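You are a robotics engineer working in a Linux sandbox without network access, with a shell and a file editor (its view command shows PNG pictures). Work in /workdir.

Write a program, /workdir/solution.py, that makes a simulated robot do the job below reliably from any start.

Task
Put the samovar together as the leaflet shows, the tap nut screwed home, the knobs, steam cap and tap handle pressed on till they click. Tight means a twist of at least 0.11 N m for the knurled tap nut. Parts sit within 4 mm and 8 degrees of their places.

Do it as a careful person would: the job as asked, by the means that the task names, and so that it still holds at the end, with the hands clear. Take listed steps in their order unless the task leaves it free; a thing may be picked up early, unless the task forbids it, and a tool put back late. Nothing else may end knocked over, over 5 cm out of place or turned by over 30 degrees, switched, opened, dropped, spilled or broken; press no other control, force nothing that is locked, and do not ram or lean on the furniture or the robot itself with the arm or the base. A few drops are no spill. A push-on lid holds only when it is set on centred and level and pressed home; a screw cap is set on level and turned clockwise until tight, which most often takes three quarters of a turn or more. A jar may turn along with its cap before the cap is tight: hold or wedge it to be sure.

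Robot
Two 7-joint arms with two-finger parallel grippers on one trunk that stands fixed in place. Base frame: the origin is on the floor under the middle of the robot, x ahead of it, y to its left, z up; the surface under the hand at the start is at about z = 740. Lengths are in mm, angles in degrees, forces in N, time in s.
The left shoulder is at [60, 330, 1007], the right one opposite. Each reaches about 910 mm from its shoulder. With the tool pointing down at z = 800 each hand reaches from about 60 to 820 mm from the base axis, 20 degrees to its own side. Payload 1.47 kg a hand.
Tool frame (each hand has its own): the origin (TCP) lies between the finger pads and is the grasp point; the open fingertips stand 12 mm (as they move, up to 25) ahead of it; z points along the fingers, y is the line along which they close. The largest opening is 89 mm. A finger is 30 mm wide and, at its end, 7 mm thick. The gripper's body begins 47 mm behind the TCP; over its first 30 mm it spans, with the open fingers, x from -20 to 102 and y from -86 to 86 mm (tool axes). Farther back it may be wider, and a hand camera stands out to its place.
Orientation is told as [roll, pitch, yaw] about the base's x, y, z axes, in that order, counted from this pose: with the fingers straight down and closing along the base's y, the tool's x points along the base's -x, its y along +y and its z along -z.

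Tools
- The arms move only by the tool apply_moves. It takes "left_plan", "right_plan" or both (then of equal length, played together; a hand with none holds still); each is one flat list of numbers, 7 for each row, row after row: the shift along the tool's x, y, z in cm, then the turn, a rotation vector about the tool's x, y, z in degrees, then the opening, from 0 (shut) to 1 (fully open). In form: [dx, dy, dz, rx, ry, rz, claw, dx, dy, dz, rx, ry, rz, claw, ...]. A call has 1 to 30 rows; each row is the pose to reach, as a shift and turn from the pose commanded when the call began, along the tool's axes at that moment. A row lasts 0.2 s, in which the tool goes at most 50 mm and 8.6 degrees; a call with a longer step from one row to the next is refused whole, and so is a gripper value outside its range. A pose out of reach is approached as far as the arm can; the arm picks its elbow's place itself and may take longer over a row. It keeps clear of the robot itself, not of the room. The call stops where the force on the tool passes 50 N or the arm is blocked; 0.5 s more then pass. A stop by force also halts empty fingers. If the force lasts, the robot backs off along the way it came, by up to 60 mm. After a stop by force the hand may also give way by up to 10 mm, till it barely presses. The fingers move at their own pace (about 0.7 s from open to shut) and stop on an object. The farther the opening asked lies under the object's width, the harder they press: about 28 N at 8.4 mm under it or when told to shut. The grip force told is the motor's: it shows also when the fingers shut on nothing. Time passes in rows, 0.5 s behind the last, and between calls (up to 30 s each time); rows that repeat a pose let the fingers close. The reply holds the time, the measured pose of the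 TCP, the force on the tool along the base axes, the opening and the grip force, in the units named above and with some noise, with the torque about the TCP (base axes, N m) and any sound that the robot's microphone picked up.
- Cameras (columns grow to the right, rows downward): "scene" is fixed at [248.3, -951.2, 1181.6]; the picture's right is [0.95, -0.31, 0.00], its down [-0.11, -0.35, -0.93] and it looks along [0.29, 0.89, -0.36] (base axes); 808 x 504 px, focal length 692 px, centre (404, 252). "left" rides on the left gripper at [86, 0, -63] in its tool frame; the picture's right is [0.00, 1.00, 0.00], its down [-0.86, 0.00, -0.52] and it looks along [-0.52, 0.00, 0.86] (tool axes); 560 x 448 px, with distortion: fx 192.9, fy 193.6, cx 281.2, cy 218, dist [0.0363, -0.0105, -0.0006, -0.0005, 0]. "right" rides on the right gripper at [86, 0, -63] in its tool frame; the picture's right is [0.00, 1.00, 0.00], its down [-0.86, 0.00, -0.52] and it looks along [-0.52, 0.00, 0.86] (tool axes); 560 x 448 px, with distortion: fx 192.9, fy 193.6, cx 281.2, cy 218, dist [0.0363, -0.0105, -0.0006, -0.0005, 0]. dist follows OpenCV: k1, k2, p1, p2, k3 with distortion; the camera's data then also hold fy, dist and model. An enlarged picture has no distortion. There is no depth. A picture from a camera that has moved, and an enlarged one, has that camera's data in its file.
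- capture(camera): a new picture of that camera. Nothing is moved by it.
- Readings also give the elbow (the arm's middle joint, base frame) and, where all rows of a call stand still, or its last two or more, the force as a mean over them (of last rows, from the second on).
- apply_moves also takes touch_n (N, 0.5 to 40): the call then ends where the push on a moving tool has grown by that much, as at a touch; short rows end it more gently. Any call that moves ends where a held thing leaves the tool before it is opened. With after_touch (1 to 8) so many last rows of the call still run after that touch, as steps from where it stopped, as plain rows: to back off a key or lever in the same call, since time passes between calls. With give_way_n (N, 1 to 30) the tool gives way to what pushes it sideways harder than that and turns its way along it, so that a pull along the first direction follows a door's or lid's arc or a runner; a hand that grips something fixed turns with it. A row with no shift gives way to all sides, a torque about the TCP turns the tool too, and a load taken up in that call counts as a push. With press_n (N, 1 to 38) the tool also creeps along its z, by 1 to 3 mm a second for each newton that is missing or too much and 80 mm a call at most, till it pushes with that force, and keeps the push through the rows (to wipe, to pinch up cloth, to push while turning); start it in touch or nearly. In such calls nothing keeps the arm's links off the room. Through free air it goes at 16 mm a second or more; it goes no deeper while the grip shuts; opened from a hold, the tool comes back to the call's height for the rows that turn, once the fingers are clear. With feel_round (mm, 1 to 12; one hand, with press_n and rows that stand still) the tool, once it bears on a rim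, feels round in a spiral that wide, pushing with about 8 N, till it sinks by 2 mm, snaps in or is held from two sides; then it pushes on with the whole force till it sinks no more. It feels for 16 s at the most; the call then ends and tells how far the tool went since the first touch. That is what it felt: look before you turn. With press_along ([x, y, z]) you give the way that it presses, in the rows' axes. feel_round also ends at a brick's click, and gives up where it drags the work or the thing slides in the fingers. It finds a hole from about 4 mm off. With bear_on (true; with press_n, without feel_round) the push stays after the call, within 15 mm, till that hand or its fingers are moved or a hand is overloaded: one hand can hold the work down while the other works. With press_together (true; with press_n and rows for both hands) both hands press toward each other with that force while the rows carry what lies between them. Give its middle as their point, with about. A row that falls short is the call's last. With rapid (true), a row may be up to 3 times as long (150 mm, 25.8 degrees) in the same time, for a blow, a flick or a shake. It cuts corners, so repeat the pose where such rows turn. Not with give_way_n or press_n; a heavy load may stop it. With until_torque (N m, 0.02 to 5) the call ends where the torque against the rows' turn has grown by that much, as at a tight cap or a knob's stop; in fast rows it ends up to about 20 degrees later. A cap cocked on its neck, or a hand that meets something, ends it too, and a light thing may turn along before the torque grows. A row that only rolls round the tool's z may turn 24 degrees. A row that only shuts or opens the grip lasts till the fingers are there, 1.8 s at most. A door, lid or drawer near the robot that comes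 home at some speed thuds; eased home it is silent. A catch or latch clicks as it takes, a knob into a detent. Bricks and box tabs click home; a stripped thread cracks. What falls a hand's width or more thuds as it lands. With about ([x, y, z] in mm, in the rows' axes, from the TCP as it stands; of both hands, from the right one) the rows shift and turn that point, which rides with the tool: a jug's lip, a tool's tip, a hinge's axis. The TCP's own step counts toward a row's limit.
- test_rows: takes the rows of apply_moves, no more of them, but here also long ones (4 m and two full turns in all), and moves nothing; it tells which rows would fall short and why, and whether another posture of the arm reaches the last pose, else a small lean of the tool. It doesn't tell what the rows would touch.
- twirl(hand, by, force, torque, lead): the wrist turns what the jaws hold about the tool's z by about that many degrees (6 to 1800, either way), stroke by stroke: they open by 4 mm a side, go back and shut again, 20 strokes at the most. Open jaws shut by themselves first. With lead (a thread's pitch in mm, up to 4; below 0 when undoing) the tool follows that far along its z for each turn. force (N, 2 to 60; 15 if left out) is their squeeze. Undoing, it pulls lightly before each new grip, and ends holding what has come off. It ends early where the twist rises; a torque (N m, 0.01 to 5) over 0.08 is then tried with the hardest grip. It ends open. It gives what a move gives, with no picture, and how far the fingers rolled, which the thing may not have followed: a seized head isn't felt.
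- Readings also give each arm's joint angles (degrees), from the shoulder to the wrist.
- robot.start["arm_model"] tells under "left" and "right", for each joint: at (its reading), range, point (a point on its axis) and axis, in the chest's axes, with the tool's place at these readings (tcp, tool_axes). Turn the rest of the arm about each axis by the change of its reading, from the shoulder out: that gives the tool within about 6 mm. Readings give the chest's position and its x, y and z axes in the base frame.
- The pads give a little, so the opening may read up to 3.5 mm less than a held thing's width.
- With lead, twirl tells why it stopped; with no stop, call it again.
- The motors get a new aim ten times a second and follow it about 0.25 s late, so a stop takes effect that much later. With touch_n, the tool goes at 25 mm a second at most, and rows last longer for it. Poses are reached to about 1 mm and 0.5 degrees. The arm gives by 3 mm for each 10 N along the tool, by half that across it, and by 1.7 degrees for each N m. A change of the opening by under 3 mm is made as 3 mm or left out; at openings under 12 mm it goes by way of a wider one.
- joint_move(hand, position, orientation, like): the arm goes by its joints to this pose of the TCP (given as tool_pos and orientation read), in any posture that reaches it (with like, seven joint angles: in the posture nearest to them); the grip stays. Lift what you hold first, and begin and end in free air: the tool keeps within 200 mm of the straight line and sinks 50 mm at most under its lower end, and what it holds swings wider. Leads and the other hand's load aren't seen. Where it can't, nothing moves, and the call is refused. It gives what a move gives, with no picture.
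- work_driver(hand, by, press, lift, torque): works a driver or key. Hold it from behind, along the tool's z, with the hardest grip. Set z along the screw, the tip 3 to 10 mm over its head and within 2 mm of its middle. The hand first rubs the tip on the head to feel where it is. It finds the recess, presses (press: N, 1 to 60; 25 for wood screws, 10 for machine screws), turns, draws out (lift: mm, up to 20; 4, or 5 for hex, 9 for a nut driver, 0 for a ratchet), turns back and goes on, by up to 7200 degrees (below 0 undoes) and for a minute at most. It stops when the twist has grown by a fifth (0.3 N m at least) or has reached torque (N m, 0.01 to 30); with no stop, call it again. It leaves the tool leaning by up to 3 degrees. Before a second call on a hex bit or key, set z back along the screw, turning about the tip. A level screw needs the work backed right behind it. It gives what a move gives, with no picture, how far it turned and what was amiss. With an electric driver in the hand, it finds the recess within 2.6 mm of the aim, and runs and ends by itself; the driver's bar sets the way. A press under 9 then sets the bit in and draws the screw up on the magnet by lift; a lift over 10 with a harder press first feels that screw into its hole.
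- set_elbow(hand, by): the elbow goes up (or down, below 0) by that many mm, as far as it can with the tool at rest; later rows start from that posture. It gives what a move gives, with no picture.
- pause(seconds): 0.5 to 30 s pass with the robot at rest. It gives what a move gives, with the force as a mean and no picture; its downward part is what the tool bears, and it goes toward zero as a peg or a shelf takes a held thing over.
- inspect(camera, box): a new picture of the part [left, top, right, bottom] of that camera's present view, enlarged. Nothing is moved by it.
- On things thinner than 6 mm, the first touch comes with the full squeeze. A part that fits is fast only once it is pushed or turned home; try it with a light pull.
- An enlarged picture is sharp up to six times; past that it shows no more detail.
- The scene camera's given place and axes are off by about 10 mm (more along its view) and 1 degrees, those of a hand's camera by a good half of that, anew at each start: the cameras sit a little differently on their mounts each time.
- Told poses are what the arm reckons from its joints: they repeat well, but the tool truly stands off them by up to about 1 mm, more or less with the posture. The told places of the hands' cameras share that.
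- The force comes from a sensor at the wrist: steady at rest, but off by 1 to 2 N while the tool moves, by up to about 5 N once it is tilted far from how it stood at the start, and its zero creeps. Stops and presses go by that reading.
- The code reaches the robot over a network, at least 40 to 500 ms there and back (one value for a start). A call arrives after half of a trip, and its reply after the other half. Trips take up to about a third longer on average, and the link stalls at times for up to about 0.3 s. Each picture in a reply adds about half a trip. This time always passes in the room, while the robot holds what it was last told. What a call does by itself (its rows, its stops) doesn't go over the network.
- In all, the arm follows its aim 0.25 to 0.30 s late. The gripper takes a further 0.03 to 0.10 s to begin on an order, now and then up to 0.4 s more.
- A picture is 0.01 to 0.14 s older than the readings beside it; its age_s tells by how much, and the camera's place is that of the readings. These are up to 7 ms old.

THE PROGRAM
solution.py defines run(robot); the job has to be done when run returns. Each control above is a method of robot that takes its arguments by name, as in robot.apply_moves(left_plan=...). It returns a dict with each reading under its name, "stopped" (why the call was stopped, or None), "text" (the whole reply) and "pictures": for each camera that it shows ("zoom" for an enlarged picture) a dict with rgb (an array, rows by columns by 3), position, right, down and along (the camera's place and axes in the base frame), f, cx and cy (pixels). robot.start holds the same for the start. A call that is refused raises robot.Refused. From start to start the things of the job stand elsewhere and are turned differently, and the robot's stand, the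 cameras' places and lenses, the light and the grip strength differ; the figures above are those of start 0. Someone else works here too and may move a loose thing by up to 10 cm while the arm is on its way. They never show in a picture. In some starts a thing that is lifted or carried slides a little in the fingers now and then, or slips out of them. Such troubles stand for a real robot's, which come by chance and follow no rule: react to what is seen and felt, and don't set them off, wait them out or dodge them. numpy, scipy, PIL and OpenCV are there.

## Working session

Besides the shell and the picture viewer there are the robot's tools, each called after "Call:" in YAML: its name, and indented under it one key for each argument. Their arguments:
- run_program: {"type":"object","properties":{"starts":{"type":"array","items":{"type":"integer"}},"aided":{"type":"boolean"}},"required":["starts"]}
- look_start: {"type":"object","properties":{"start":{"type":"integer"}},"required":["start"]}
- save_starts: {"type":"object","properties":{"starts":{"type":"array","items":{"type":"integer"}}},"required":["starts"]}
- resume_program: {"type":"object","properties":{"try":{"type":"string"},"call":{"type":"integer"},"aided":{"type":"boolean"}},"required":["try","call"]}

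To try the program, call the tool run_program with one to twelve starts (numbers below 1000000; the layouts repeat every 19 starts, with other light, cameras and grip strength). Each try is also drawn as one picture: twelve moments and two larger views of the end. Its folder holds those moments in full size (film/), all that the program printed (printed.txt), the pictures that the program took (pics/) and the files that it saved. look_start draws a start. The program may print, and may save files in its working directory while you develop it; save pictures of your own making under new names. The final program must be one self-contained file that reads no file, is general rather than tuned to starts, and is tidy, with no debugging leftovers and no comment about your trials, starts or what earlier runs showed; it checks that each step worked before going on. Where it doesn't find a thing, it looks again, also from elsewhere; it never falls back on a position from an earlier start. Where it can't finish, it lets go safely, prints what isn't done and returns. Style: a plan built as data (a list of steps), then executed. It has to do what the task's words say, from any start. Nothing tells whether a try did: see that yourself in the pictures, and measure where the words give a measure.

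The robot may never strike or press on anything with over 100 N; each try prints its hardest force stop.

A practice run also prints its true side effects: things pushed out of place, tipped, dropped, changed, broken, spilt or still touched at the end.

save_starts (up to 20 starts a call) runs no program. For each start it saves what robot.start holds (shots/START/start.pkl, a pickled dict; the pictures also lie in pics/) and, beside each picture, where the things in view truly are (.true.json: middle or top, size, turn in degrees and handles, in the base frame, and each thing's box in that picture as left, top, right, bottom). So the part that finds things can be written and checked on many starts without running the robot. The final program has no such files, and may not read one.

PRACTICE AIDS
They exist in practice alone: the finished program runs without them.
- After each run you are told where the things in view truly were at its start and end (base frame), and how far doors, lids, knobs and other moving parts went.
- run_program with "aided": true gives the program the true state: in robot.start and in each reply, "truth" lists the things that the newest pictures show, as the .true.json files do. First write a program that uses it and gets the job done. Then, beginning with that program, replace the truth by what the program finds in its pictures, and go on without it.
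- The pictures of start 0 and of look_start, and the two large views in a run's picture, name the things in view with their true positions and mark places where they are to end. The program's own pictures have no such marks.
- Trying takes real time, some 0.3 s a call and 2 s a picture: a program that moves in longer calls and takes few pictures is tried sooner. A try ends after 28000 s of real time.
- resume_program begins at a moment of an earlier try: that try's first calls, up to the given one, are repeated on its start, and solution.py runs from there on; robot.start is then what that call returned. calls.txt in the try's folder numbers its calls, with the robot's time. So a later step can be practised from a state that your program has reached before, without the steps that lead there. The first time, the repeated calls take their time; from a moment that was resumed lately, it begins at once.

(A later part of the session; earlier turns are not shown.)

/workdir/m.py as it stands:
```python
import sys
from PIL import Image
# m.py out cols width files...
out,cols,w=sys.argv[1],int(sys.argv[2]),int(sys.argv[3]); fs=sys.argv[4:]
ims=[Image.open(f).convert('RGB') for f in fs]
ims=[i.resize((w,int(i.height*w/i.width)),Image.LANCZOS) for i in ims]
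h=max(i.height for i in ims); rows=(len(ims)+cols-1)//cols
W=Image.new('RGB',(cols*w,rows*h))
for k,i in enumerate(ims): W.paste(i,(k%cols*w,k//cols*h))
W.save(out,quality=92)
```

Call:
run_program:
  starts: [114,115,117,119,121,122,123,124,125,126,129,131]
  aided: true

```text
start 114: the program ran to its end; ended at 3419 s after 1638 calls; force stops 0; side effects: none; picture: runs/023_start114/film.png
truly, at the start (base frame, mm): samovar body middle [562.0, 38.0, 815.0], turned 178.0 degrees; copper drip bowl middle [542.0, -230.0, 757.0], turned -90.0 degrees; tap cone middle [509.0, -292.0, 767.0], turned 15.0 degrees; wooden handle grip middle [401.0, -180.0, 755.0], turned -120.0 degrees; wooden handle grip middle [415.0, -235.0, 754.0], turned -90.0 degrees; copper fire tube middle [557.0, 254.0, 814.0], turned -29.0 degrees; charcoal basket middle [635.0, -355.0, 782.0], turned 36.0 degrees; samovar lid middle [447.0, 395.0, 759.0], turned -91.0 degrees; samovar crown middle [406.0, 245.0, 765.0], turned -117.0 degrees; china teapot middle [623.0, 400.0, 779.0], turned 7.0 degrees; tea strainer middle [629.0, -274.0, 766.0], turned -177.0 degrees; china teapot lid middle [395.0, -329.0, 759.0], turned 94.0 degrees; knurled tap nut middle [477.0, -230.0, 750.0], turned -115.0 degrees; tap handle middle [483.0, -336.0, 751.0], turned 119.0 degrees; black lid knob middle [336.0, -327.0, 751.0], turned 75.0 degrees; black lid knob middle [427.0, -397.0, 755.0], turned 29.0 degrees
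truly, at the end (base frame, mm): samovar body middle [563.0, 42.0, 815.0], turned 178.0 degrees; copper drip bowl middle [573.0, 131.0, 762.0], turned -55.0 degrees; tap cone middle [564.0, 106.0, 829.0], turned 81.0 degrees; wooden handle grip middle [665.0, -14.0, 870.0], turned 179.0 degrees; wooden handle grip middle [457.0, -7.0, 870.0], turned -1.0 degrees; copper fire tube middle [560.0, -13.0, 862.0], turned -60.0 degrees; charcoal basket middle [560.0, -12.0, 908.0], turned 69.0 degrees; samovar lid middle [460.0, 279.0, 783.0], turned -117.0 degrees; samovar crown middle [406.0, 245.0, 765.0], turned -117.0 degrees; china teapot middle [623.0, 400.0, 779.0], turned 7.0 degrees; tea strainer middle [629.0, -274.0, 766.0], turned -177.0 degrees; china teapot lid middle [395.0, -329.0, 759.0], turned 94.0 degrees; knurled tap nut middle [564.0, 106.0, 826.0], turned -4.0 degrees; tap handle middle [564.0, 106.0, 863.0], turned 179.0 degrees; black lid knob middle [336.0, -327.0, 751.0], turned 75.0 degrees; black lid knob middle [427.0, -397.0, 755.0], turned 28.0 degrees
Trouble: the drip bowl slipped out of the fingers
Trouble: the tap handle slipped out of the fingers
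Trouble: the grip is no longer where it was
Trouble: the grip slipped out of the fingers
Trouble: the lid slipped out of the fingers
Trouble: the lid is not to be seen
Trouble: no hand can take the lid to its place
Trouble: no hand can take the lid to its place
Trouble: no hand can take the lid to its place
Trouble: no hand can take the lid to its place
FAILED lid no hand can take the lid to its place
FAILED steam cap 
FAILED knob 
FAILED knob 
Trouble: the crown is no longer where it was
Trouble: the crown is not to be seen
Trouble: the crown is not to be seen
Trouble: the crown is not to be seen
Trouble: the crown is not to be seen
Trouble: the crown is not to be seen
FAILED crown the crown is not to be seen
FAILED teapot 
FAILED strainer 
FAILED teapot lid

start 115: the simulator could not run this start; take another

start 117: the program ran to its end; ended at 1696 s after 843 calls; force stops 0; side effects: none; picture: runs/023_start117/film.png
truly, at the start (base frame, mm): samovar body middle [509.0, 28.0, 815.0], turned -95.0 degrees; copper drip bowl middle [538.0, -295.0, 757.0], turned -172.0 degrees; tap cone middle [570.0, -356.0, 767.0], turned 132.0 degrees; wooden handle grip middle [418.0, -183.0, 754.0], turned -89.0 degrees; wooden handle grip middle [419.0, -282.0, 753.0], turned -97.0 degrees; copper fire tube middle [556.0, 232.0, 814.0], turned 52.0 degrees; charcoal basket middle [608.0, -184.0, 782.0], turned -89.0 degrees; samovar lid middle [461.0, 395.0, 759.0], turned -93.0 degrees; samovar crown middle [457.0, 238.0, 765.0], turned 81.0 degrees; china teapot middle [623.0, 413.0, 779.0], turned 177.0 degrees; tea strainer middle [610.0, -269.0, 766.0], turned -89.0 degrees; china teapot lid middle [629.0, -387.0, 759.0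], turned 5.0 degrees; knurled tap nut middle [434.0, -355.0, 750.0], turned -122.0 degrees; tap handle middle [450.0, -401.0, 751.0], turned -88.0 degrees; black lid knob middle [483.0, -181.0, 755.0], turned -89.0 degrees; black lid knob middle [502.0, -401.0, 755.0], turned 138.0 degrees
truly, at the end (base frame, mm): samovar body middle [509.0, 28.0, 815.0], turned -95.0 degrees; copper drip bowl middle [420.0, 37.0, 759.0], turned -68.0 degrees; tap cone middle [444.0, 34.0, 829.0], turned 168.0 degrees; wooden handle grip middle [573.0, 127.0, 870.0], turned -95.0 degrees; wooden handle grip middle [554.0, -81.0, 870.0], turned -95.0 degrees; copper fire tube middle [562.0, 24.0, 862.0], turned 38.0 degrees; charcoal basket middle [563.0, 23.0, 908.0], turned -73.0 degrees; samovar lid middle [447.0, 174.0, 756.0], turned 139.0 degrees; samovar crown middle [563.0, 23.0, 941.0], turned 22.0 degrees; china teapot middle [563.0, 23.0, 987.0], turned -96.0 degrees; tea strainer middle [564.0, 21.0, 1008.0], turned -66.0 degrees; china teapot lid middle [564.0, 21.0, 1039.0], turned 48.0 degrees; knurled tap nut middle [445.0, 34.0, 826.0], turned -77.0 degrees; tap handle middle [444.0, 34.0, 863.0], turned 81.0 degrees; black lid knob middle [483.0, -180.0, 755.0], turned -89.0 degrees; black lid knob middle [502.0, -399.0, 755.0], turned 138.0 degrees
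Trouble: the tap cone slipped out of the fingers
Trouble: the tap handle slipped out of the fingers
Trouble: the fire tube slipped out of the fingers
Trouble: the lid slipped out of the fingers
Trouble: the crown is no longer where it was
Trouble: no hand can take the lid to its place
Trouble: no hand can take the lid to its place
Trouble: no hand can take the lid to its place
Trouble: no hand can take the lid to its place
FAILED lid no hand can take the lid to its place
FAILED steam cap 
FAILED knob 
FAILED knob 
Trouble: the teapot slipped out of the fingers

start 119: the program ran to its end; ended at 4230 s after 1681 calls; force stops 0; side effects: none; picture: runs/023_start119/film.png
truly, at the start (base frame, mm): samovar body middle [409.0, 104.0, 815.0], turned -94.0 degrees; copper drip bowl middle [442.0, -180.0, 757.0], turned -90.0 degrees; tap cone middle [347.0, -239.0, 767.0], turned -31.0 degrees; wooden handle grip middle [315.0, -130.0, 754.0], turned -90.0 degrees; wooden handle grip middle [315.0, -185.0, 754.0], turned -90.0 degrees; copper fire tube middle [433.0, 296.0, 814.0], turned -96.0 degrees; charcoal basket middle [504.0, -115.0, 782.0], turned 82.0 degrees; samovar lid middle [348.0, 440.0, 759.0], turned -90.0 degrees; samovar crown middle [348.0, 305.0, 765.0], turned -90.0 degrees; china teapot middle [511.0, 457.0, 779.0], turned 170.0 degrees; tea strainer middle [505.0, -220.0, 766.0], turned -90.0 degrees; china teapot lid middle [485.0, -313.0, 759.0], turned -69.0 degrees; knurled tap nut middle [295.0, -346.0, 750.0], turned 76.0 degrees; tap handle middle [361.0, -313.0, 751.0], turned -36.0 degrees; black lid knob middle [274.0, -234.0, 755.0], turned -50.0 degrees; black lid knob middle [380.0, -185.0, 755.0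], turned -90.0 degrees
truly, at the end (base frame, mm): samovar body middle [409.0, 104.0, 815.0], turned -95.0 degrees; copper drip bowl middle [320.0, 110.0, 759.0], turned -80.0 degrees; tap cone middle [345.0, 109.0, 829.0], turned -2.0 degrees; wooden handle grip middle [454.0, -4.0, 870.0], turned -95.0 degrees; wooden handle grip middle [471.0, 204.0, 870.0], turned -95.0 degrees; copper fire tube middle [463.0, 99.0, 862.0], turned -119.0 degrees; charcoal basket middle [463.0, 99.0, 908.0], turned 118.0 degrees; samovar lid middle [463.0, 99.0, 899.0], turned -90.0 degrees; samovar crown middle [463.0, 99.0, 941.0], turned -110.0 degrees; china teapot middle [288.0, 494.0, 783.0], turned -173.0 degrees; tea strainer middle [509.0, -221.0, 766.0], turned -90.0 degrees; china teapot lid middle [490.0, -314.0, 759.0], turned -69.0 degrees; knurled tap nut middle [345.0, 109.0, 826.0], turned 94.0 degrees; tap handle middle [345.0, 109.0, 863.0], turned 86.0 degrees; black lid knob middle [480.0, -52.0, 750.0], turned -82.0 degrees; black lid knob middle [463.0, 151.0, 908.0], turned -47.0 degrees
Trouble: the tap nut slipped out of the fingers
Trouble: no hand can take the tap nut to its place
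Trouble: no hand can take the tap nut to its place
Trouble: no hand can take the tap nut to its place
Trouble: the tap handle slipped out of the fingers
Trouble: no hand can take the tap handle to its place
Trouble: the fire tube slipped out of the fingers
Trouble: the basket slipped out of the fingers
Trouble: the knob does not go into its place
Trouble: the knob slipped out of the fingers
Trouble: the place of the knob is not to be seen
Trouble: the knob slipped out of the fingers
Trouble: the samovar's body is not to be seen
Trouble: the samovar's body is not to be seen
Trouble: the samovar's body is not to be seen
Trouble: the samovar's body is not to be seen
FAILED knob the samovar's body is not to be seen
Trouble: the teapot slipped out of the fingers
Trouble: the teapot is not to be seen
Trouble: the teapot is not to be seen
Trouble: the teapot is not to be seen
Trouble: the samovar's body is not to be seen
Trouble: the teapot is not to be seen
FAILED teapot the teapot is not to be seen
FAILED strainer 
FAILED teapot lid

start 121: the program ran to its end; ended at 3526 s after 1405 calls; force stops 0; side effects: none; picture: runs/023_start121/film.png
truly, at the start (base frame, mm): samovar body middle [475.0, -24.0, 815.0], turned -102.0 degrees; copper drip bowl middle [478.0, -416.0, 757.0], turned 14.0 degrees; tap cone middle [501.0, -277.0, 767.0], turned -30.0 degrees; wooden handle grip middle [365.0, -230.0, 754.0], turned -90.0 degrees; wooden handle grip middle [466.0, -355.0, 753.0], turned 89.0 degrees; copper fire tube middle [575.0, 211.0, 814.0], turned 170.0 degrees; charcoal basket middle [555.0, -235.0, 782.0], turned -90.0 degrees; samovar lid middle [426.0, 342.0, 759.0], turned -87.0 degrees; samovar crown middle [383.0, 198.0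, 765.0], turned -132.0 degrees; china teapot middle [573.0, 340.0, 779.0], turned -87.0 degrees; tea strainer middle [555.0, -320.0, 766.0], turned -90.0 degrees; china teapot lid middle [574.0, -414.0, 759.0], turned 180.0 degrees; knurled tap nut middle [343.0, -386.0, 750.0], turned 70.0 degrees; tap handle middle [354.0, -436.0, 751.0], turned 172.0 degrees; black lid knob middle [286.0, -383.0, 751.0], turned 166.0 degrees; black lid knob middle [405.0, -390.0, 755.0], turned 70.0 degrees
truly, at the end (base frame, mm): samovar body middle [475.0, -24.0, 815.0], turned -102.0 degrees; copper drip bowl middle [388.0, -5.0, 760.0], turned 76.0 degrees; tap cone middle [411.0, -10.0, 829.0], turned 25.0 degrees; wooden handle grip middle [551.0, 67.0, 870.0], turned -102.0 degrees; wooden handle grip middle [508.0, -138.0, 870.0], turned 78.0 degrees; copper fire tube middle [527.0, -35.0, 862.0], turned 138.0 degrees; charcoal basket middle [528.0, -36.0, 908.0], turned -63.0 degrees; samovar lid middle [443.0, 223.0, 783.0], turned -79.0 degrees; samovar crown middle [383.0, 197.0, 765.0], turned -132.0 degrees; china teapot middle [573.0, 340.0, 779.0], turned -87.0 degrees; tea strainer middle [555.0, -320.0, 766.0], turned -90.0 degrees; china teapot lid middle [484.0, -280.0, 759.0], turned -162.0 degrees; knurled tap nut middle [412.0, -10.0, 826.0], turned 121.0 degrees; tap handle middle [411.0, -10.0, 863.0], turned -103.0 degrees; black lid knob middle [286.0, -383.0, 751.0], turned 166.0 degrees; black lid knob middle [405.0, -390.0, 755.0], turned 70.0 degrees
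Trouble: the tap cone slipped out of the fingers
Trouble: the tap cone is no longer where it was
Trouble: the tap handle slipped out of the fingers
Trouble: the tap handle slipped out of the fingers
Trouble: the right hand fell short of its aim
Trouble: no hand can take the tap handle to its place
Trouble: the fingers missed the tap handle, or took more than that
Trouble: the grip slipped out of the fingers
Trouble: the lid slipped out of the fingers
Trouble: the lid is not to be seen
Trouble: the lid is not to be seen
Trouble: the lid is not to be seen
Trouble: the lid is not to be seen
Trouble: the lid is not to be seen
FAILED lid the lid is not to be seen
FAILED steam cap 
FAILED knob 
FAILED knob 
Trouble: something is in the fingers' way at the crown
Trouble: the samovar's body is not to be seen
Trouble: the samovar's body is not to be seen
Trouble: the samovar's body is not to be seen
Trouble: the samovar's body is not to be seen
Trouble: the samovar's body is not to be seen
FAILED crown the samovar's body is not to be seen
FAILED teapot 
FAILED strainer 
FAILED teapot lid

start 122: the program ran to its end; ended at 2263 s after 1107 calls; force stops 0; side effects: none; picture: runs/023_start122/film.png
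truly, at the start (base frame, mm): samovar body middle [523.0, -5.0, 815.0], turned 93.0 degrees; copper drip bowl middle [592.0, -280.0, 757.0], turned -90.0 degrees; tap cone middle [542.0, -454.0, 767.0], turned 75.0 degrees; wooden handle grip middle [465.0, -230.0, 754.0], turned -90.0 degrees; wooden handle grip middle [464.0, -314.0, 753.0], turned 36.0 degrees; copper fire tube middle [612.0, 195.0, 814.0], turned -123.0 degrees; charcoal basket middle [655.0, -235.0, 782.0], turned -90.0 degrees; samovar lid middle [497.0, 336.0, 759.0], turned -93.0 degrees; samovar crown middle [468.0, 184.0, 765.0], turned -55.0 degrees; china teapot middle [643.0, 317.0, 779.0], turned -93.0 degrees; tea strainer middle [451.0, -403.0, 766.0], turned -74.0 degrees; china teapot lid middle [655.0, -410.0, 759.0], turned -90.0 degrees; knurled tap nut middle [580.0, -341.0, 750.0], turned -3.0 degrees; tap handle middle [583.0, -446.0, 751.0], turned -88.0 degrees; black lid knob middle [399.0, -317.0, 751.0], turned -79.0 degrees; black lid knob middle [535.0, -322.0, 755.0], turned -133.0 degrees
truly, at the end (base frame, mm): samovar body middle [523.0, -6.0, 815.0], turned 93.0 degrees; copper drip bowl middle [611.0, -3.0, 759.0], turned -103.0 degrees; tap cone middle [587.0, -3.0, 829.0], turned 134.0 degrees; wooden handle grip middle [475.0, -112.0, 870.0], turned -87.0 degrees; wooden handle grip middle [465.0, 95.0, 870.0], turned 92.0 degrees; copper fire tube middle [469.0, -9.0, 862.0], turned -146.0 degrees; charcoal basket middle [469.0, -9.0, 908.0], turned -54.0 degrees; samovar lid middle [419.0, 121.0, 760.0], turned -163.0 degrees; samovar crown middle [470.0, -9.0, 941.0], turned -150.0 degrees; china teapot middle [471.0, -9.0, 987.0], turned 92.0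 degrees; tea strainer middle [470.0, -11.0, 1008.0], turned -27.0 degrees; china teapot lid middle [470.0, -12.0, 1039.0], turned -41.0 degrees; knurled tap nut middle [587.0, -3.0, 826.0], turned 12.0 degrees; tap handle middle [587.0, -3.0, 863.0], turned -87.0 degrees; black lid knob middle [399.0, -317.0, 751.0], turned -79.0 degrees; black lid knob middle [535.0, -322.0, 755.0], turned -133.0 degrees
Trouble: the lid slipped out of the fingers
Trouble: the lid is not to be seen
Trouble: no hand can take the lid to its place
Trouble: the lid is not to be seen
Trouble: the lid is not to be seen
Trouble: no hand can take the lid to its place
FAILED lid no hand can take the lid to its place
FAILED steam cap 
FAILED knob 
FAILED knob 
Trouble: something is in the fingers' way at the crown
Trouble: something is in the fingers' way at the crown
Trouble: the crown slipped out of the fingers
Trouble: the teapot slipped out of the fingers

start 123: the program ran to its end; ended at 2754 s after 1294 calls; force stops 0; side effects: none; picture: runs/023_start123/film.png
truly, at the start (base frame, mm): samovar body middle [447.0, 79.0, 815.0], turned -168.0 degrees; copper drip bowl middle [492.0, -180.0, 757.0], turned -90.0 degrees; tap cone middle [441.0, -223.0, 767.0], turned -172.0 degrees; wooden handle grip middle [365.0, -130.0, 754.0], turned -90.0 degrees; wooden handle grip middle [482.0, -325.0, 753.0], turned 160.0 degrees; copper fire tube middle [349.0, 285.0, 814.0], turned 150.0 degrees; charcoal basket middle [585.0, -136.0, 782.0], turned 152.0 degrees; samovar lid middle [398.0, 440.0, 759.0], turned -90.0 degrees; samovar crown middle [457.0, 298.0, 765.0], turned 75.0 degrees; china teapot middle [568.0, 477.0, 779.0], turned 155.0 degrees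; tea strainer middle [574.0, -231.0, 766.0], turned -33.0 degrees; china teapot lid middle [580.0, -332.0, 759.0], turned -139.0 degrees; knurled tap nut middle [486.0, -260.0, 750.0], turned -128.0 degrees; tap handle middle [366.0, -350.0, 751.0], turned -94.0 degrees; black lid knob middle [430.0, -130.0, 755.0], turned -90.0 degrees; black lid knob middle [412.0, -285.0, 755.0], turned 44.0 degrees
truly, at the end (base frame, mm): samovar body middle [446.0, 80.0, 815.0], turned -168.0 degrees; copper drip bowl middle [427.0, 167.0, 760.0], turned -69.0 degrees; tap cone middle [433.0, 142.0, 829.0], turned -147.0 degrees; wooden handle grip middle [559.0, 48.0, 870.0], turned -167.0 degrees; wooden handle grip middle [357.0, 6.0, 870.0], turned -168.0 degrees; copper fire tube middle [480.0, 17.0, 864.0], turned 20.0 degrees; charcoal basket middle [501.0, 7.0, 903.0], turned 86.0 degrees; samovar lid middle [381.0, 347.0, 759.0], turned -116.0 degrees; samovar crown middle [542.0, -43.0, 771.0], turned -102.0 degrees; china teapot middle [790.0, 99.0, 782.0], turned -156.0 degrees; tea strainer middle [578.0, -228.0, 766.0], turned -47.0 degrees; china teapot lid middle [580.0, -332.0, 759.0], turned -140.0 degrees; knurled tap nut middle [433.0, 143.0, 826.0], turned -87.0 degrees; tap handle middle [433.0, 142.0, 863.0], turned 12.0 degrees; black lid knob middle [430.0, -129.0, 755.0], turned -90.0 degrees; black lid knob middle [412.0, -284.0, 755.0], turned 44.0 degrees
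Trouble: the tap cone slipped out of the fingers
Trouble: the basket slipped out of the fingers
Trouble: the basket slipped out of the fingers
Trouble: the lid slipped out of the fingers
Trouble: no hand can take the lid to its place
Trouble: the lid is not to be seen
Trouble: the lid is not to be seen
Trouble: the lid is not to be seen
Trouble: the lid is not to be seen
FAILED lid the lid is not to be seen
FAILED steam cap 
FAILED knob 
FAILED knob 
Trouble: something is in the fingers' way at the crown
Trouble: something is in the fingers' way at the crown
Trouble: the teapot slipped out of the fingers
Trouble: the place of the strainer is not to be seen
Trouble: the place of the strainer is not to be seen
Trouble: the place of the strainer is not to be seen
Trouble: the place of the strainer is not to be seen
Trouble: the samovar's body is not to be seen
Trouble: the samovar's body is not to be seen
FAILED strainer the samovar's body is not to be seen
FAILED teapot lid

start 124: the program ran to its end; ended at 1874 s after 823 calls; force stops 0; side effects: none; picture: runs/023_start124/film.png
truly, at the start (base frame, mm): samovar body middle [572.0, 53.0, 815.0], turned -90.0 degrees; copper drip bowl middle [492.0, -230.0, 757.0], turned -90.0 degrees; tap cone middle [397.0, -287.0, 767.0], turned 3.0 degrees; wooden handle grip middle [350.0, -211.0, 753.0], turned 150.0 degrees; wooden handle grip middle [355.0, -341.0, 753.0], turned -64.0 degrees; copper fire tube middle [510.0, 249.0, 814.0], turned -19.0 degrees; charcoal basket middle [555.0, -185.0, 782.0], turned -90.0 degrees; samovar lid middle [416.0, 427.0, 759.0], turned 85.0 degrees; samovar crown middle [350.0, 280.0, 765.0], turned -74.0 degrees; china teapot middle [550.0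, 388.0, 779.0], turned -94.0 degrees; tea strainer middle [555.0, -270.0, 766.0], turned -90.0 degrees; china teapot lid middle [555.0, -360.0, 759.0], turned -90.0 degrees; knurled tap nut middle [345.0, -395.0, 750.0], turned -65.0 degrees; tap handle middle [428.0, -319.0, 751.0], turned -73.0 degrees; black lid knob middle [430.0, -180.0, 755.0], turned -90.0 degrees; black lid knob middle [474.0, -326.0, 755.0], turned -148.0 degrees
truly, at the end (base frame, mm): samovar body middle [572.0, 54.0, 815.0], turned -90.0 degrees; copper drip bowl middle [484.0, 54.0, 759.0], turned 72.0 degrees; tap cone middle [508.0, 53.0, 829.0], turned 41.0 degrees; wooden handle grip middle [626.0, 158.0, 870.0], turned 90.0 degrees; copper fire tube middle [626.0, 55.0, 862.0], turned -30.0 degrees; charcoal basket middle [625.0, 55.0, 908.0], turned -73.0 degrees; samovar lid middle [626.0, 55.0, 899.0], turned -90.0 degrees; samovar crown middle [627.0, 56.0, 941.0], turned -87.0 degrees; china teapot middle [626.0, 56.0, 987.0], turned -92.0 degrees; tea strainer middle [625.0, 57.0, 1008.0], turned -105.0 degrees; china teapot lid middle [577.0, -232.0, 759.0], turned -84.0 degrees; knurled tap nut middle [508.0, 53.0, 826.0], turned -34.0 degrees; tap handle middle [508.0, 53.0, 863.0], turned 89.0 degrees; black lid knob middle [626.0, 107.0, 908.0], turned -27.0 degrees; black lid knob middle [627.0, 3.0, 908.0], turned -127.0 degrees; copper steam cap middle [576.0, 55.0, 904.0], turned -174.0 degrees
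Trouble: the basket slipped out of the fingers
Trouble: the lid slipped out of the fingers
Trouble: the knob is no longer where it was
Trouble: the knob slipped out of the fingers
Trouble: the strainer slipped out of the fingers
Trouble: the teapot lid slipped out of the fingers

start 125: the program ran to its end; ended at 2177 s after 993 calls; force stops 0; side effects: samovar crown on the floor; picture: runs/023_start125/film.png
truly, at the start (base frame, mm): samovar body middle [610.0, -19.0, 815.0], turned 174.0 degrees; copper drip bowl middle [592.0, -280.0, 757.0], turned -90.0 degrees; tap cone middle [471.0, -454.0, 767.0], turned 119.0 degrees; wooden handle grip middle [465.0, -230.0, 754.0], turned -90.0 degrees; wooden handle grip middle [465.0, -285.0, 754.0], turned -90.0 degrees; copper fire tube middle [610.0, 196.0, 814.0], turned -59.0 degrees; charcoal basket middle [657.0, -257.0, 782.0], turned 72.0 degrees; samovar lid middle [498.0, 340.0, 759.0], turned -90.0 degrees; samovar crown middle [449.0, 183.0, 765.0], turned 3.0 degrees; china teapot middle [665.0, 340.0, 779.0], turned -32.0 degrees; tea strainer middle [655.0, -320.0, 766.0], turned -90.0 degrees; china teapot lid middle [655.0, -410.0, 759.0], turned -90.0 degrees; knurled tap nut middle [461.0, -324.0, 750.0], turned 47.0 degrees; tap handle middle [536.0, -337.0, 751.0], turned 139.0 degrees; black lid knob middle [387.0, -328.0, 751.0], turned 141.0 degrees; black lid knob middle [579.0, -356.0, 755.0], turned 12.0 degrees
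truly, at the end (base frame, mm): samovar body middle [610.0, -19.0, 815.0], turned 174.0 degrees; copper drip bowl middle [620.0, 71.0, 760.0], turned -39.0 degrees; wooden handle grip middle [708.0, -82.0, 870.0], turned -6.0 degrees; wooden handle grip middle [501.0, -60.0, 870.0], turned 174.0 degrees; copper fire tube middle [604.0, -72.0, 862.0], turned -81.0 degrees; charcoal basket middle [604.0, -71.0, 908.0], turned 84.0 degrees; samovar lid middle [604.0, -72.0, 899.0], turned 175.0 degrees; samovar crown middle [217.0, -350.0, 31.0], turned 125.0 degrees; china teapot middle [666.0, 340.0, 779.0], turned -32.0 degrees; tea strainer middle [655.0, -320.0, 766.0], turned -90.0 degrees; china teapot lid middle [655.0, -410.0, 759.0], turned -90.0 degrees; knurled tap nut middle [617.0, 45.0, 826.0], turned 72.0 degrees; tap handle middle [616.0, 45.0, 863.0], turned 173.0 degrees; black lid knob middle [553.0, -67.0, 908.0], turned 151.0 degrees; black lid knob middle [656.0, -77.0, 908.0], turned 45.0 degrees; copper steam cap middle [609.0, -22.0, 904.0], turned -4.0 degrees
Trouble: the tap handle slipped out of the fingers
Trouble: the grip slipped out of the fingers
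Trouble: the lid slipped out of the fingers
Trouble: the crown slipped out of the fingers
Trouble: the crown is not to be seen
Trouble: no hand can take the crown to its place
Trouble: the crown is not to be seen
Trouble: the crown is not to be seen
Trouble: the crown is not to be seen
FAILED crown the crown is not to be seen
FAILED teapot 
FAILED strainer 
FAILED teapot lid

start 126: the program ran to its end; ended at 3104 s after 1235 calls; force stops 0; side effects: samovar tube on the floor; picture: runs/023_start126/film.png
truly, at the start (base frame, mm): samovar body middle [529.0, -14.0, 815.0], turned -82.0 degrees; copper drip bowl middle [542.0, -280.0, 757.0], turned -90.0 degrees; tap cone middle [449.0, -357.0, 767.0], turned 52.0 degrees; wooden handle grip middle [389.0, -226.0, 753.0], turned -3.0 degrees; wooden handle grip middle [449.0, -275.0, 754.0], turned 100.0 degrees; copper fire tube middle [562.0, 202.0, 814.0], turned 113.0 degrees; charcoal basket middle [605.0, -235.0, 782.0], turned -90.0 degrees; samovar lid middle [467.0, 336.0, 759.0], turned -88.0 degrees; samovar crown middle [473.0, 201.0, 765.0], turned -88.0 degrees; china teapot middle [627.0, 362.0, 779.0], turned 4.0 degrees; tea strainer middle [605.0, -320.0, 766.0], turned -90.0 degrees; china teapot lid middle [611.0, -428.0, 759.0], turned -2.0 degrees; knurled tap nut middle [392.0, -431.0, 750.0], turned 103.0 degrees; tap handle middle [449.0, -400.0, 751.0], turned -2.0 degrees; black lid knob middle [336.0, -314.0, 751.0], turned -167.0 degrees; black lid knob middle [538.0, -409.0, 755.0], turned -60.0 degrees
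truly, at the end (base frame, mm): samovar body middle [440.0, -67.0, 815.0], turned -80.0 degrees; copper drip bowl middle [353.0, -88.0, 762.0], turned -137.0 degrees; tap cone middle [524.0, -348.0, 755.0], turned 81.0 degrees; wooden handle grip middle [474.0, 44.0, 870.0], turned 100.0 degrees; wooden handle grip middle [513.0, -160.0, 870.0], turned 100.0 degrees; copper fire tube middle [2356.0, -142.0, 21.0], turned 157.0 degrees; charcoal basket middle [606.0, -235.0, 782.0], turned -90.0 degrees; samovar lid middle [468.0, 336.0, 759.0], turned -87.0 degrees; samovar crown middle [473.0, 201.0, 765.0], turned -88.0 degrees; china teapot middle [627.0, 362.0, 779.0], turned 4.0 degrees; tea strainer middle [606.0, -320.0, 766.0], turned -90.0 degrees; china teapot lid middle [612.0, -428.0, 759.0], turned -2.0 degrees; knurled tap nut middle [530.0, -349.0, 758.0], turned 84.0 degrees; tap handle middle [360.0, 73.0, 762.0], turned 174.0 degrees; black lid knob middle [336.0, -314.0, 751.0], turned -167.0 degrees; black lid knob middle [539.0, -409.0, 755.0], turned -60.0 degrees
Trouble: the drip bowl slipped out of the fingers
Trouble: the tap nut slipped out of the fingers
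Trouble: the tap nut slipped out of the fingers
Trouble: the tap nut does not go into its place
Trouble: the right hand was stopped in row 1 (right hand): the force on the tool changed by as much as was asked; the commanded pose now lies on the row's line, as far along as the tool got
Trouble: the right hand was stopped in row 1 (right hand): the force on the tool changed by as much as was asked; the commanded pose now lies on the row's line, as far along as the tool got
Trouble: the right hand was stopped in row 2 (right hand): the force on the tool changed by as much as was asked; the commanded pose now lies on the row's line, as far along as the tool got
FAILED tap nut the right hand was stopped in row 2 (right hand): the force on the tool changed by as much as was asked; the commanded pose now lies on the row's line, as far along as the tool got
Trouble: the tap handle slipped out of the fingers
Trouble: no seat is felt under the tap handle
Trouble: no seat is felt under the tap handle
Trouble: no seat is felt under the tap handle
Trouble: no seat is felt under the tap handle
Trouble: no seat is felt under the tap handle
FAILED tap handle no seat is felt under the tap handle
Trouble: the grip is no longer where it was
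Trouble: the place of the fire tube is not to be seen
Trouble: the fire tube slipped out of the fingers
Trouble: the fire tube is not to be seen
Trouble: the samovar's body is not to be seen
Trouble: the fire tube is not to be seen
Trouble: the samovar's body is not to be seen
FAILED fire tube the samovar's body is not to be seen
FAILED basket 
Trouble: the place of the lid is not to be seen
Trouble: the samovar's body is not to be seen
Trouble: the samovar's body is not to be seen
Trouble: the samovar's body is not to be seen
Trouble: the samovar's body is not to be seen
Trouble: the samovar's body is not to be seen
FAILED lid the samovar's body is not to be seen
FAILED steam cap 
FAILED knob 
FAILED knob 
FAILED crown 
FAILED teapot 
FAILED strainer 
FAILED teapot lid

start 129: the program ran to its end; ended at 4694 s after 1995 calls; force stops 0; side effects: samovar grip on the floor; picture: runs/023_start129/film.png
truly, at the start (base frame, mm): samovar body middle [410.0, -2.0, 815.0], turned -89.0 degrees; copper drip bowl middle [442.0, -230.0, 757.0], turned -90.0 degrees; tap cone middle [432.0, -399.0, 767.0], turned 97.0 degrees; wooden handle grip middle [241.0, -193.0, 749.0], turned -30.0 degrees; wooden handle grip middle [315.0, -235.0, 754.0], turned -90.0 degrees; copper fire tube middle [537.0, 252.0, 814.0], turned 64.0 degrees; charcoal basket middle [505.0, -185.0, 782.0], turned -90.0 degrees; samovar lid middle [359.0, 426.0, 759.0], turned 55.0 degrees; samovar crown middle [329.0, 252.0, 765.0], turned 68.0 degrees; china teapot middle [507.0, 388.0, 779.0], turned -93.0 degrees; tea strainer middle [505.0, -270.0, 766.0], turned -90.0 degrees; china teapot lid middle [505.0, -360.0, 759.0], turned -90.0 degrees; knurled tap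 nut middle [310.0, -349.0, 750.0], turned -5.0 degrees; tap handle middle [445.0, -325.0, 751.0], turned 156.0 degrees; black lid knob middle [374.0, -198.0, 755.0], turned -64.0 degrees; black lid knob middle [306.0, -275.0, 755.0], turned 162.0 degrees
truly, at the end (base frame, mm): samovar body middle [410.0, -2.0, 815.0], turned -89.0 degrees; copper drip bowl middle [320.0, -2.0, 759.0], turned 79.0 degrees; tap cone middle [345.0, -3.0, 829.0], turned 151.0 degrees; wooden handle grip middle [315.0, -266.0, 753.0], turned 80.0 degrees; copper fire tube middle [463.0, -1.0, 862.0], turned 40.0 degrees; charcoal basket middle [463.0, 0.0, 908.0], turned -11.0 degrees; samovar lid middle [359.0, 427.0, 759.0], turned 55.0 degrees; samovar crown middle [330.0, 252.0, 765.0], turned 69.0 degrees; china teapot middle [508.0, 388.0, 779.0], turned -93.0 degrees; tea strainer middle [463.0, 146.0, 762.0], turned -45.0 degrees; china teapot lid middle [506.0, -360.0, 759.0], turned -90.0 degrees; knurled tap nut middle [417.0, -393.0, 758.0], turned 101.0 degrees; tap handle middle [345.0, -3.0, 863.0], turned -90.0 degrees; black lid knob middle [355.0, 7.0, 756.0], turned 4.0 degrees; black lid knob middle [302.0, -284.0, 755.0], turned 173.0 degrees; copper steam cap middle [385.0, -320.0, 751.0], turned -118.0 degrees
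Trouble: the tap nut slipped out of the fingers
Trouble: no hand can take the tap nut to its place
Trouble: no hand can take the tap nut to its place
Trouble: no hand can take the tap nut to its place
Trouble: no hand can take the tap nut to its place
Trouble: no hand can take the tap nut to its place
FAILED tap nut no hand can take the tap nut to its place
Trouble: the tap handle slipped out of the fingers
Trouble: the knob slipped out of the fingers
Trouble: something is in the fingers' way at the grip
Trouble: no hand can take the tap handle to its place
Trouble: the grip slipped out of the fingers
Trouble: the grip is no longer where it was
Trouble: the grip is not to be seen
Trouble: the grip is not to be seen
Trouble: the grip is not to be seen
Trouble: the grip is not to be seen
FAILED grip the grip is not to be seen
Trouble: the grip is not to be seen
Trouble: the grip is not to be seen
Trouble: the grip is not to be seen
Trouble: the grip is not to be seen
Trouble: the grip is not to be seen
Trouble: the grip is not to be seen
FAILED grip the grip is not to be seen
Trouble: the place of the basket is not to be seen
Trouble: the basket slipped out of the fingers
Trouble: the samovar's body is not to be seen
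Trouble: the samovar's body is not to be seen
Trouble: the samovar's body is not to be seen
Trouble: the samovar's body is not to be seen
FAILED basket the samovar's body is not to be seen
Trouble: the place of the lid is not to be seen
Trouble: the samovar's body is not to be seen
Trouble: the samovar's body is not to be seen
Trouble: the samovar's body is not to be seen
Trouble: the samovar's body is not to be seen
Trouble: the samovar's body is not to be seen
FAILED lid the samovar's body is not to be seen
FAILED steam cap 
FAILED knob 
FAILED knob 
Trouble: the place of the crown is not to be seen
Trouble: the samovar's body is not to be seen
Trouble: the samovar's body is not to be seen
Trouble: the samovar's body is not to be seen
Trouble: the samovar's body is not to be seen
Trouble: the samovar's body is not to be seen
FAILED crown the samovar's body is not to be seen
FAILED teapot 
FAILED strainer 
FAILED teapot lid

start 131: the program ran to its end; ended at 2805 s after 1319 calls; force stops 0; side effects: none; picture: runs/023_start131/film.png
truly, at the start (base frame, mm): samovar body middle [513.0, 29.0, 815.0], turned -3.0 degrees; copper drip bowl middle [492.0, -230.0, 757.0], turned -90.0 degrees; tap cone middle [345.0, -319.0, 767.0], turned 12.0 degrees; wooden handle grip middle [365.0, -180.0, 754.0], turned -90.0 degrees; wooden handle grip middle [408.0, -235.0, 753.0], turned 105.0 degrees; copper fire tube middle [509.0, 277.0, 814.0], turned -86.0 degrees; charcoal basket middle [568.0, -205.0, 782.0], turned 114.0 degrees; samovar lid middle [396.0, 409.0, 759.0], turned -84.0 degrees; samovar crown middle [362.0, 259.0, 765.0], turned -163.0 degrees; china teapot middle [544.0, 395.0, 779.0], turned -85.0 degrees; tea strainer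 middle [555.0, -270.0, 766.0], turned -90.0 degrees; china teapot lid middle [555.0, -360.0, 759.0], turned -90.0 degrees; knurled tap nut middle [387.0, -369.0, 750.0], turned 85.0 degrees; tap handle middle [457.0, -381.0, 751.0], turned 43.0 degrees; black lid knob middle [327.0, -357.0, 755.0], turned -146.0 degrees; black lid knob middle [465.0, -314.0, 755.0], turned -83.0 degrees
truly, at the end (base frame, mm): samovar body middle [513.0, 28.0, 815.0], turned -3.0 degrees; copper drip bowl middle [507.0, -60.0, 759.0], turned -141.0 degrees; tap cone middle [509.0, -36.0, 829.0], turned 47.0 degrees; wooden handle grip middle [411.0, 89.0, 870.0], turned -3.0 degrees; wooden handle grip middle [620.0, 77.0, 870.0], turned -3.0 degrees; copper fire tube middle [516.0, 82.0, 862.0], turned -87.0 degrees; charcoal basket middle [516.0, 82.0, 908.0], turned 162.0 degrees; samovar lid middle [444.0, 297.0, 759.0], turned -51.0 degrees; samovar crown middle [515.0, 82.0, 941.0], turned -76.0 degrees; china teapot middle [515.0, 80.0, 987.0], turned -163.0 degrees; tea strainer middle [549.0, -279.0, 766.0], turned 76.0 degrees; china teapot lid middle [555.0, -361.0, 759.0], turned -90.0 degrees; knurled tap nut middle [509.0, -36.0, 826.0], turned 134.0 degrees; tap handle middle [509.0, -36.0, 863.0], turned 1.0 degrees; black lid knob middle [327.0, -358.0, 755.0], turned -146.0 degrees; black lid knob middle [465.0, -315.0, 755.0], turned -83.0 degrees
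Trouble: the tap cone slipped out of the fingers
Trouble: the tap handle slipped out of the fingers
Trouble: the grip slipped out of the fingers
Trouble: the grip is no longer where it was
Trouble: the lid slipped out of the fingers
Trouble: the lid is not to be seen
Trouble: no hand can take the lid to its place
Trouble: no hand can take the lid to its place
Trouble: no hand can take the lid to its place
Trouble: the lid is not to be seen
FAILED lid the lid is not to be seen
FAILED steam cap 
FAILED knob 
FAILED knob 
Trouble: something is in the fingers' way at the crown
Trouble: the strainer slipped out of the fingers
Trouble: the place of the strainer is not to be seen
Trouble: the place of the strainer is not to be seen
Trouble: the samovar's body is not to be seen
Trouble: the samovar's body is not to be seen
Trouble: the samovar's body is not to be seen
FAILED strainer the samovar's body is not to be seen
FAILED teapot lid
```

```bash
cd /workdir
ls runs/023_start114/film | tail -4; python3 m.py v/a.jpg 3 620 $(for s in 114 117 121 122 123 131; do ls runs/023_start$s/film/* | tail -1; done)
```

```text
08_1920s.png
09_2293s.png
10_2848s.png
11_3419s.png
```

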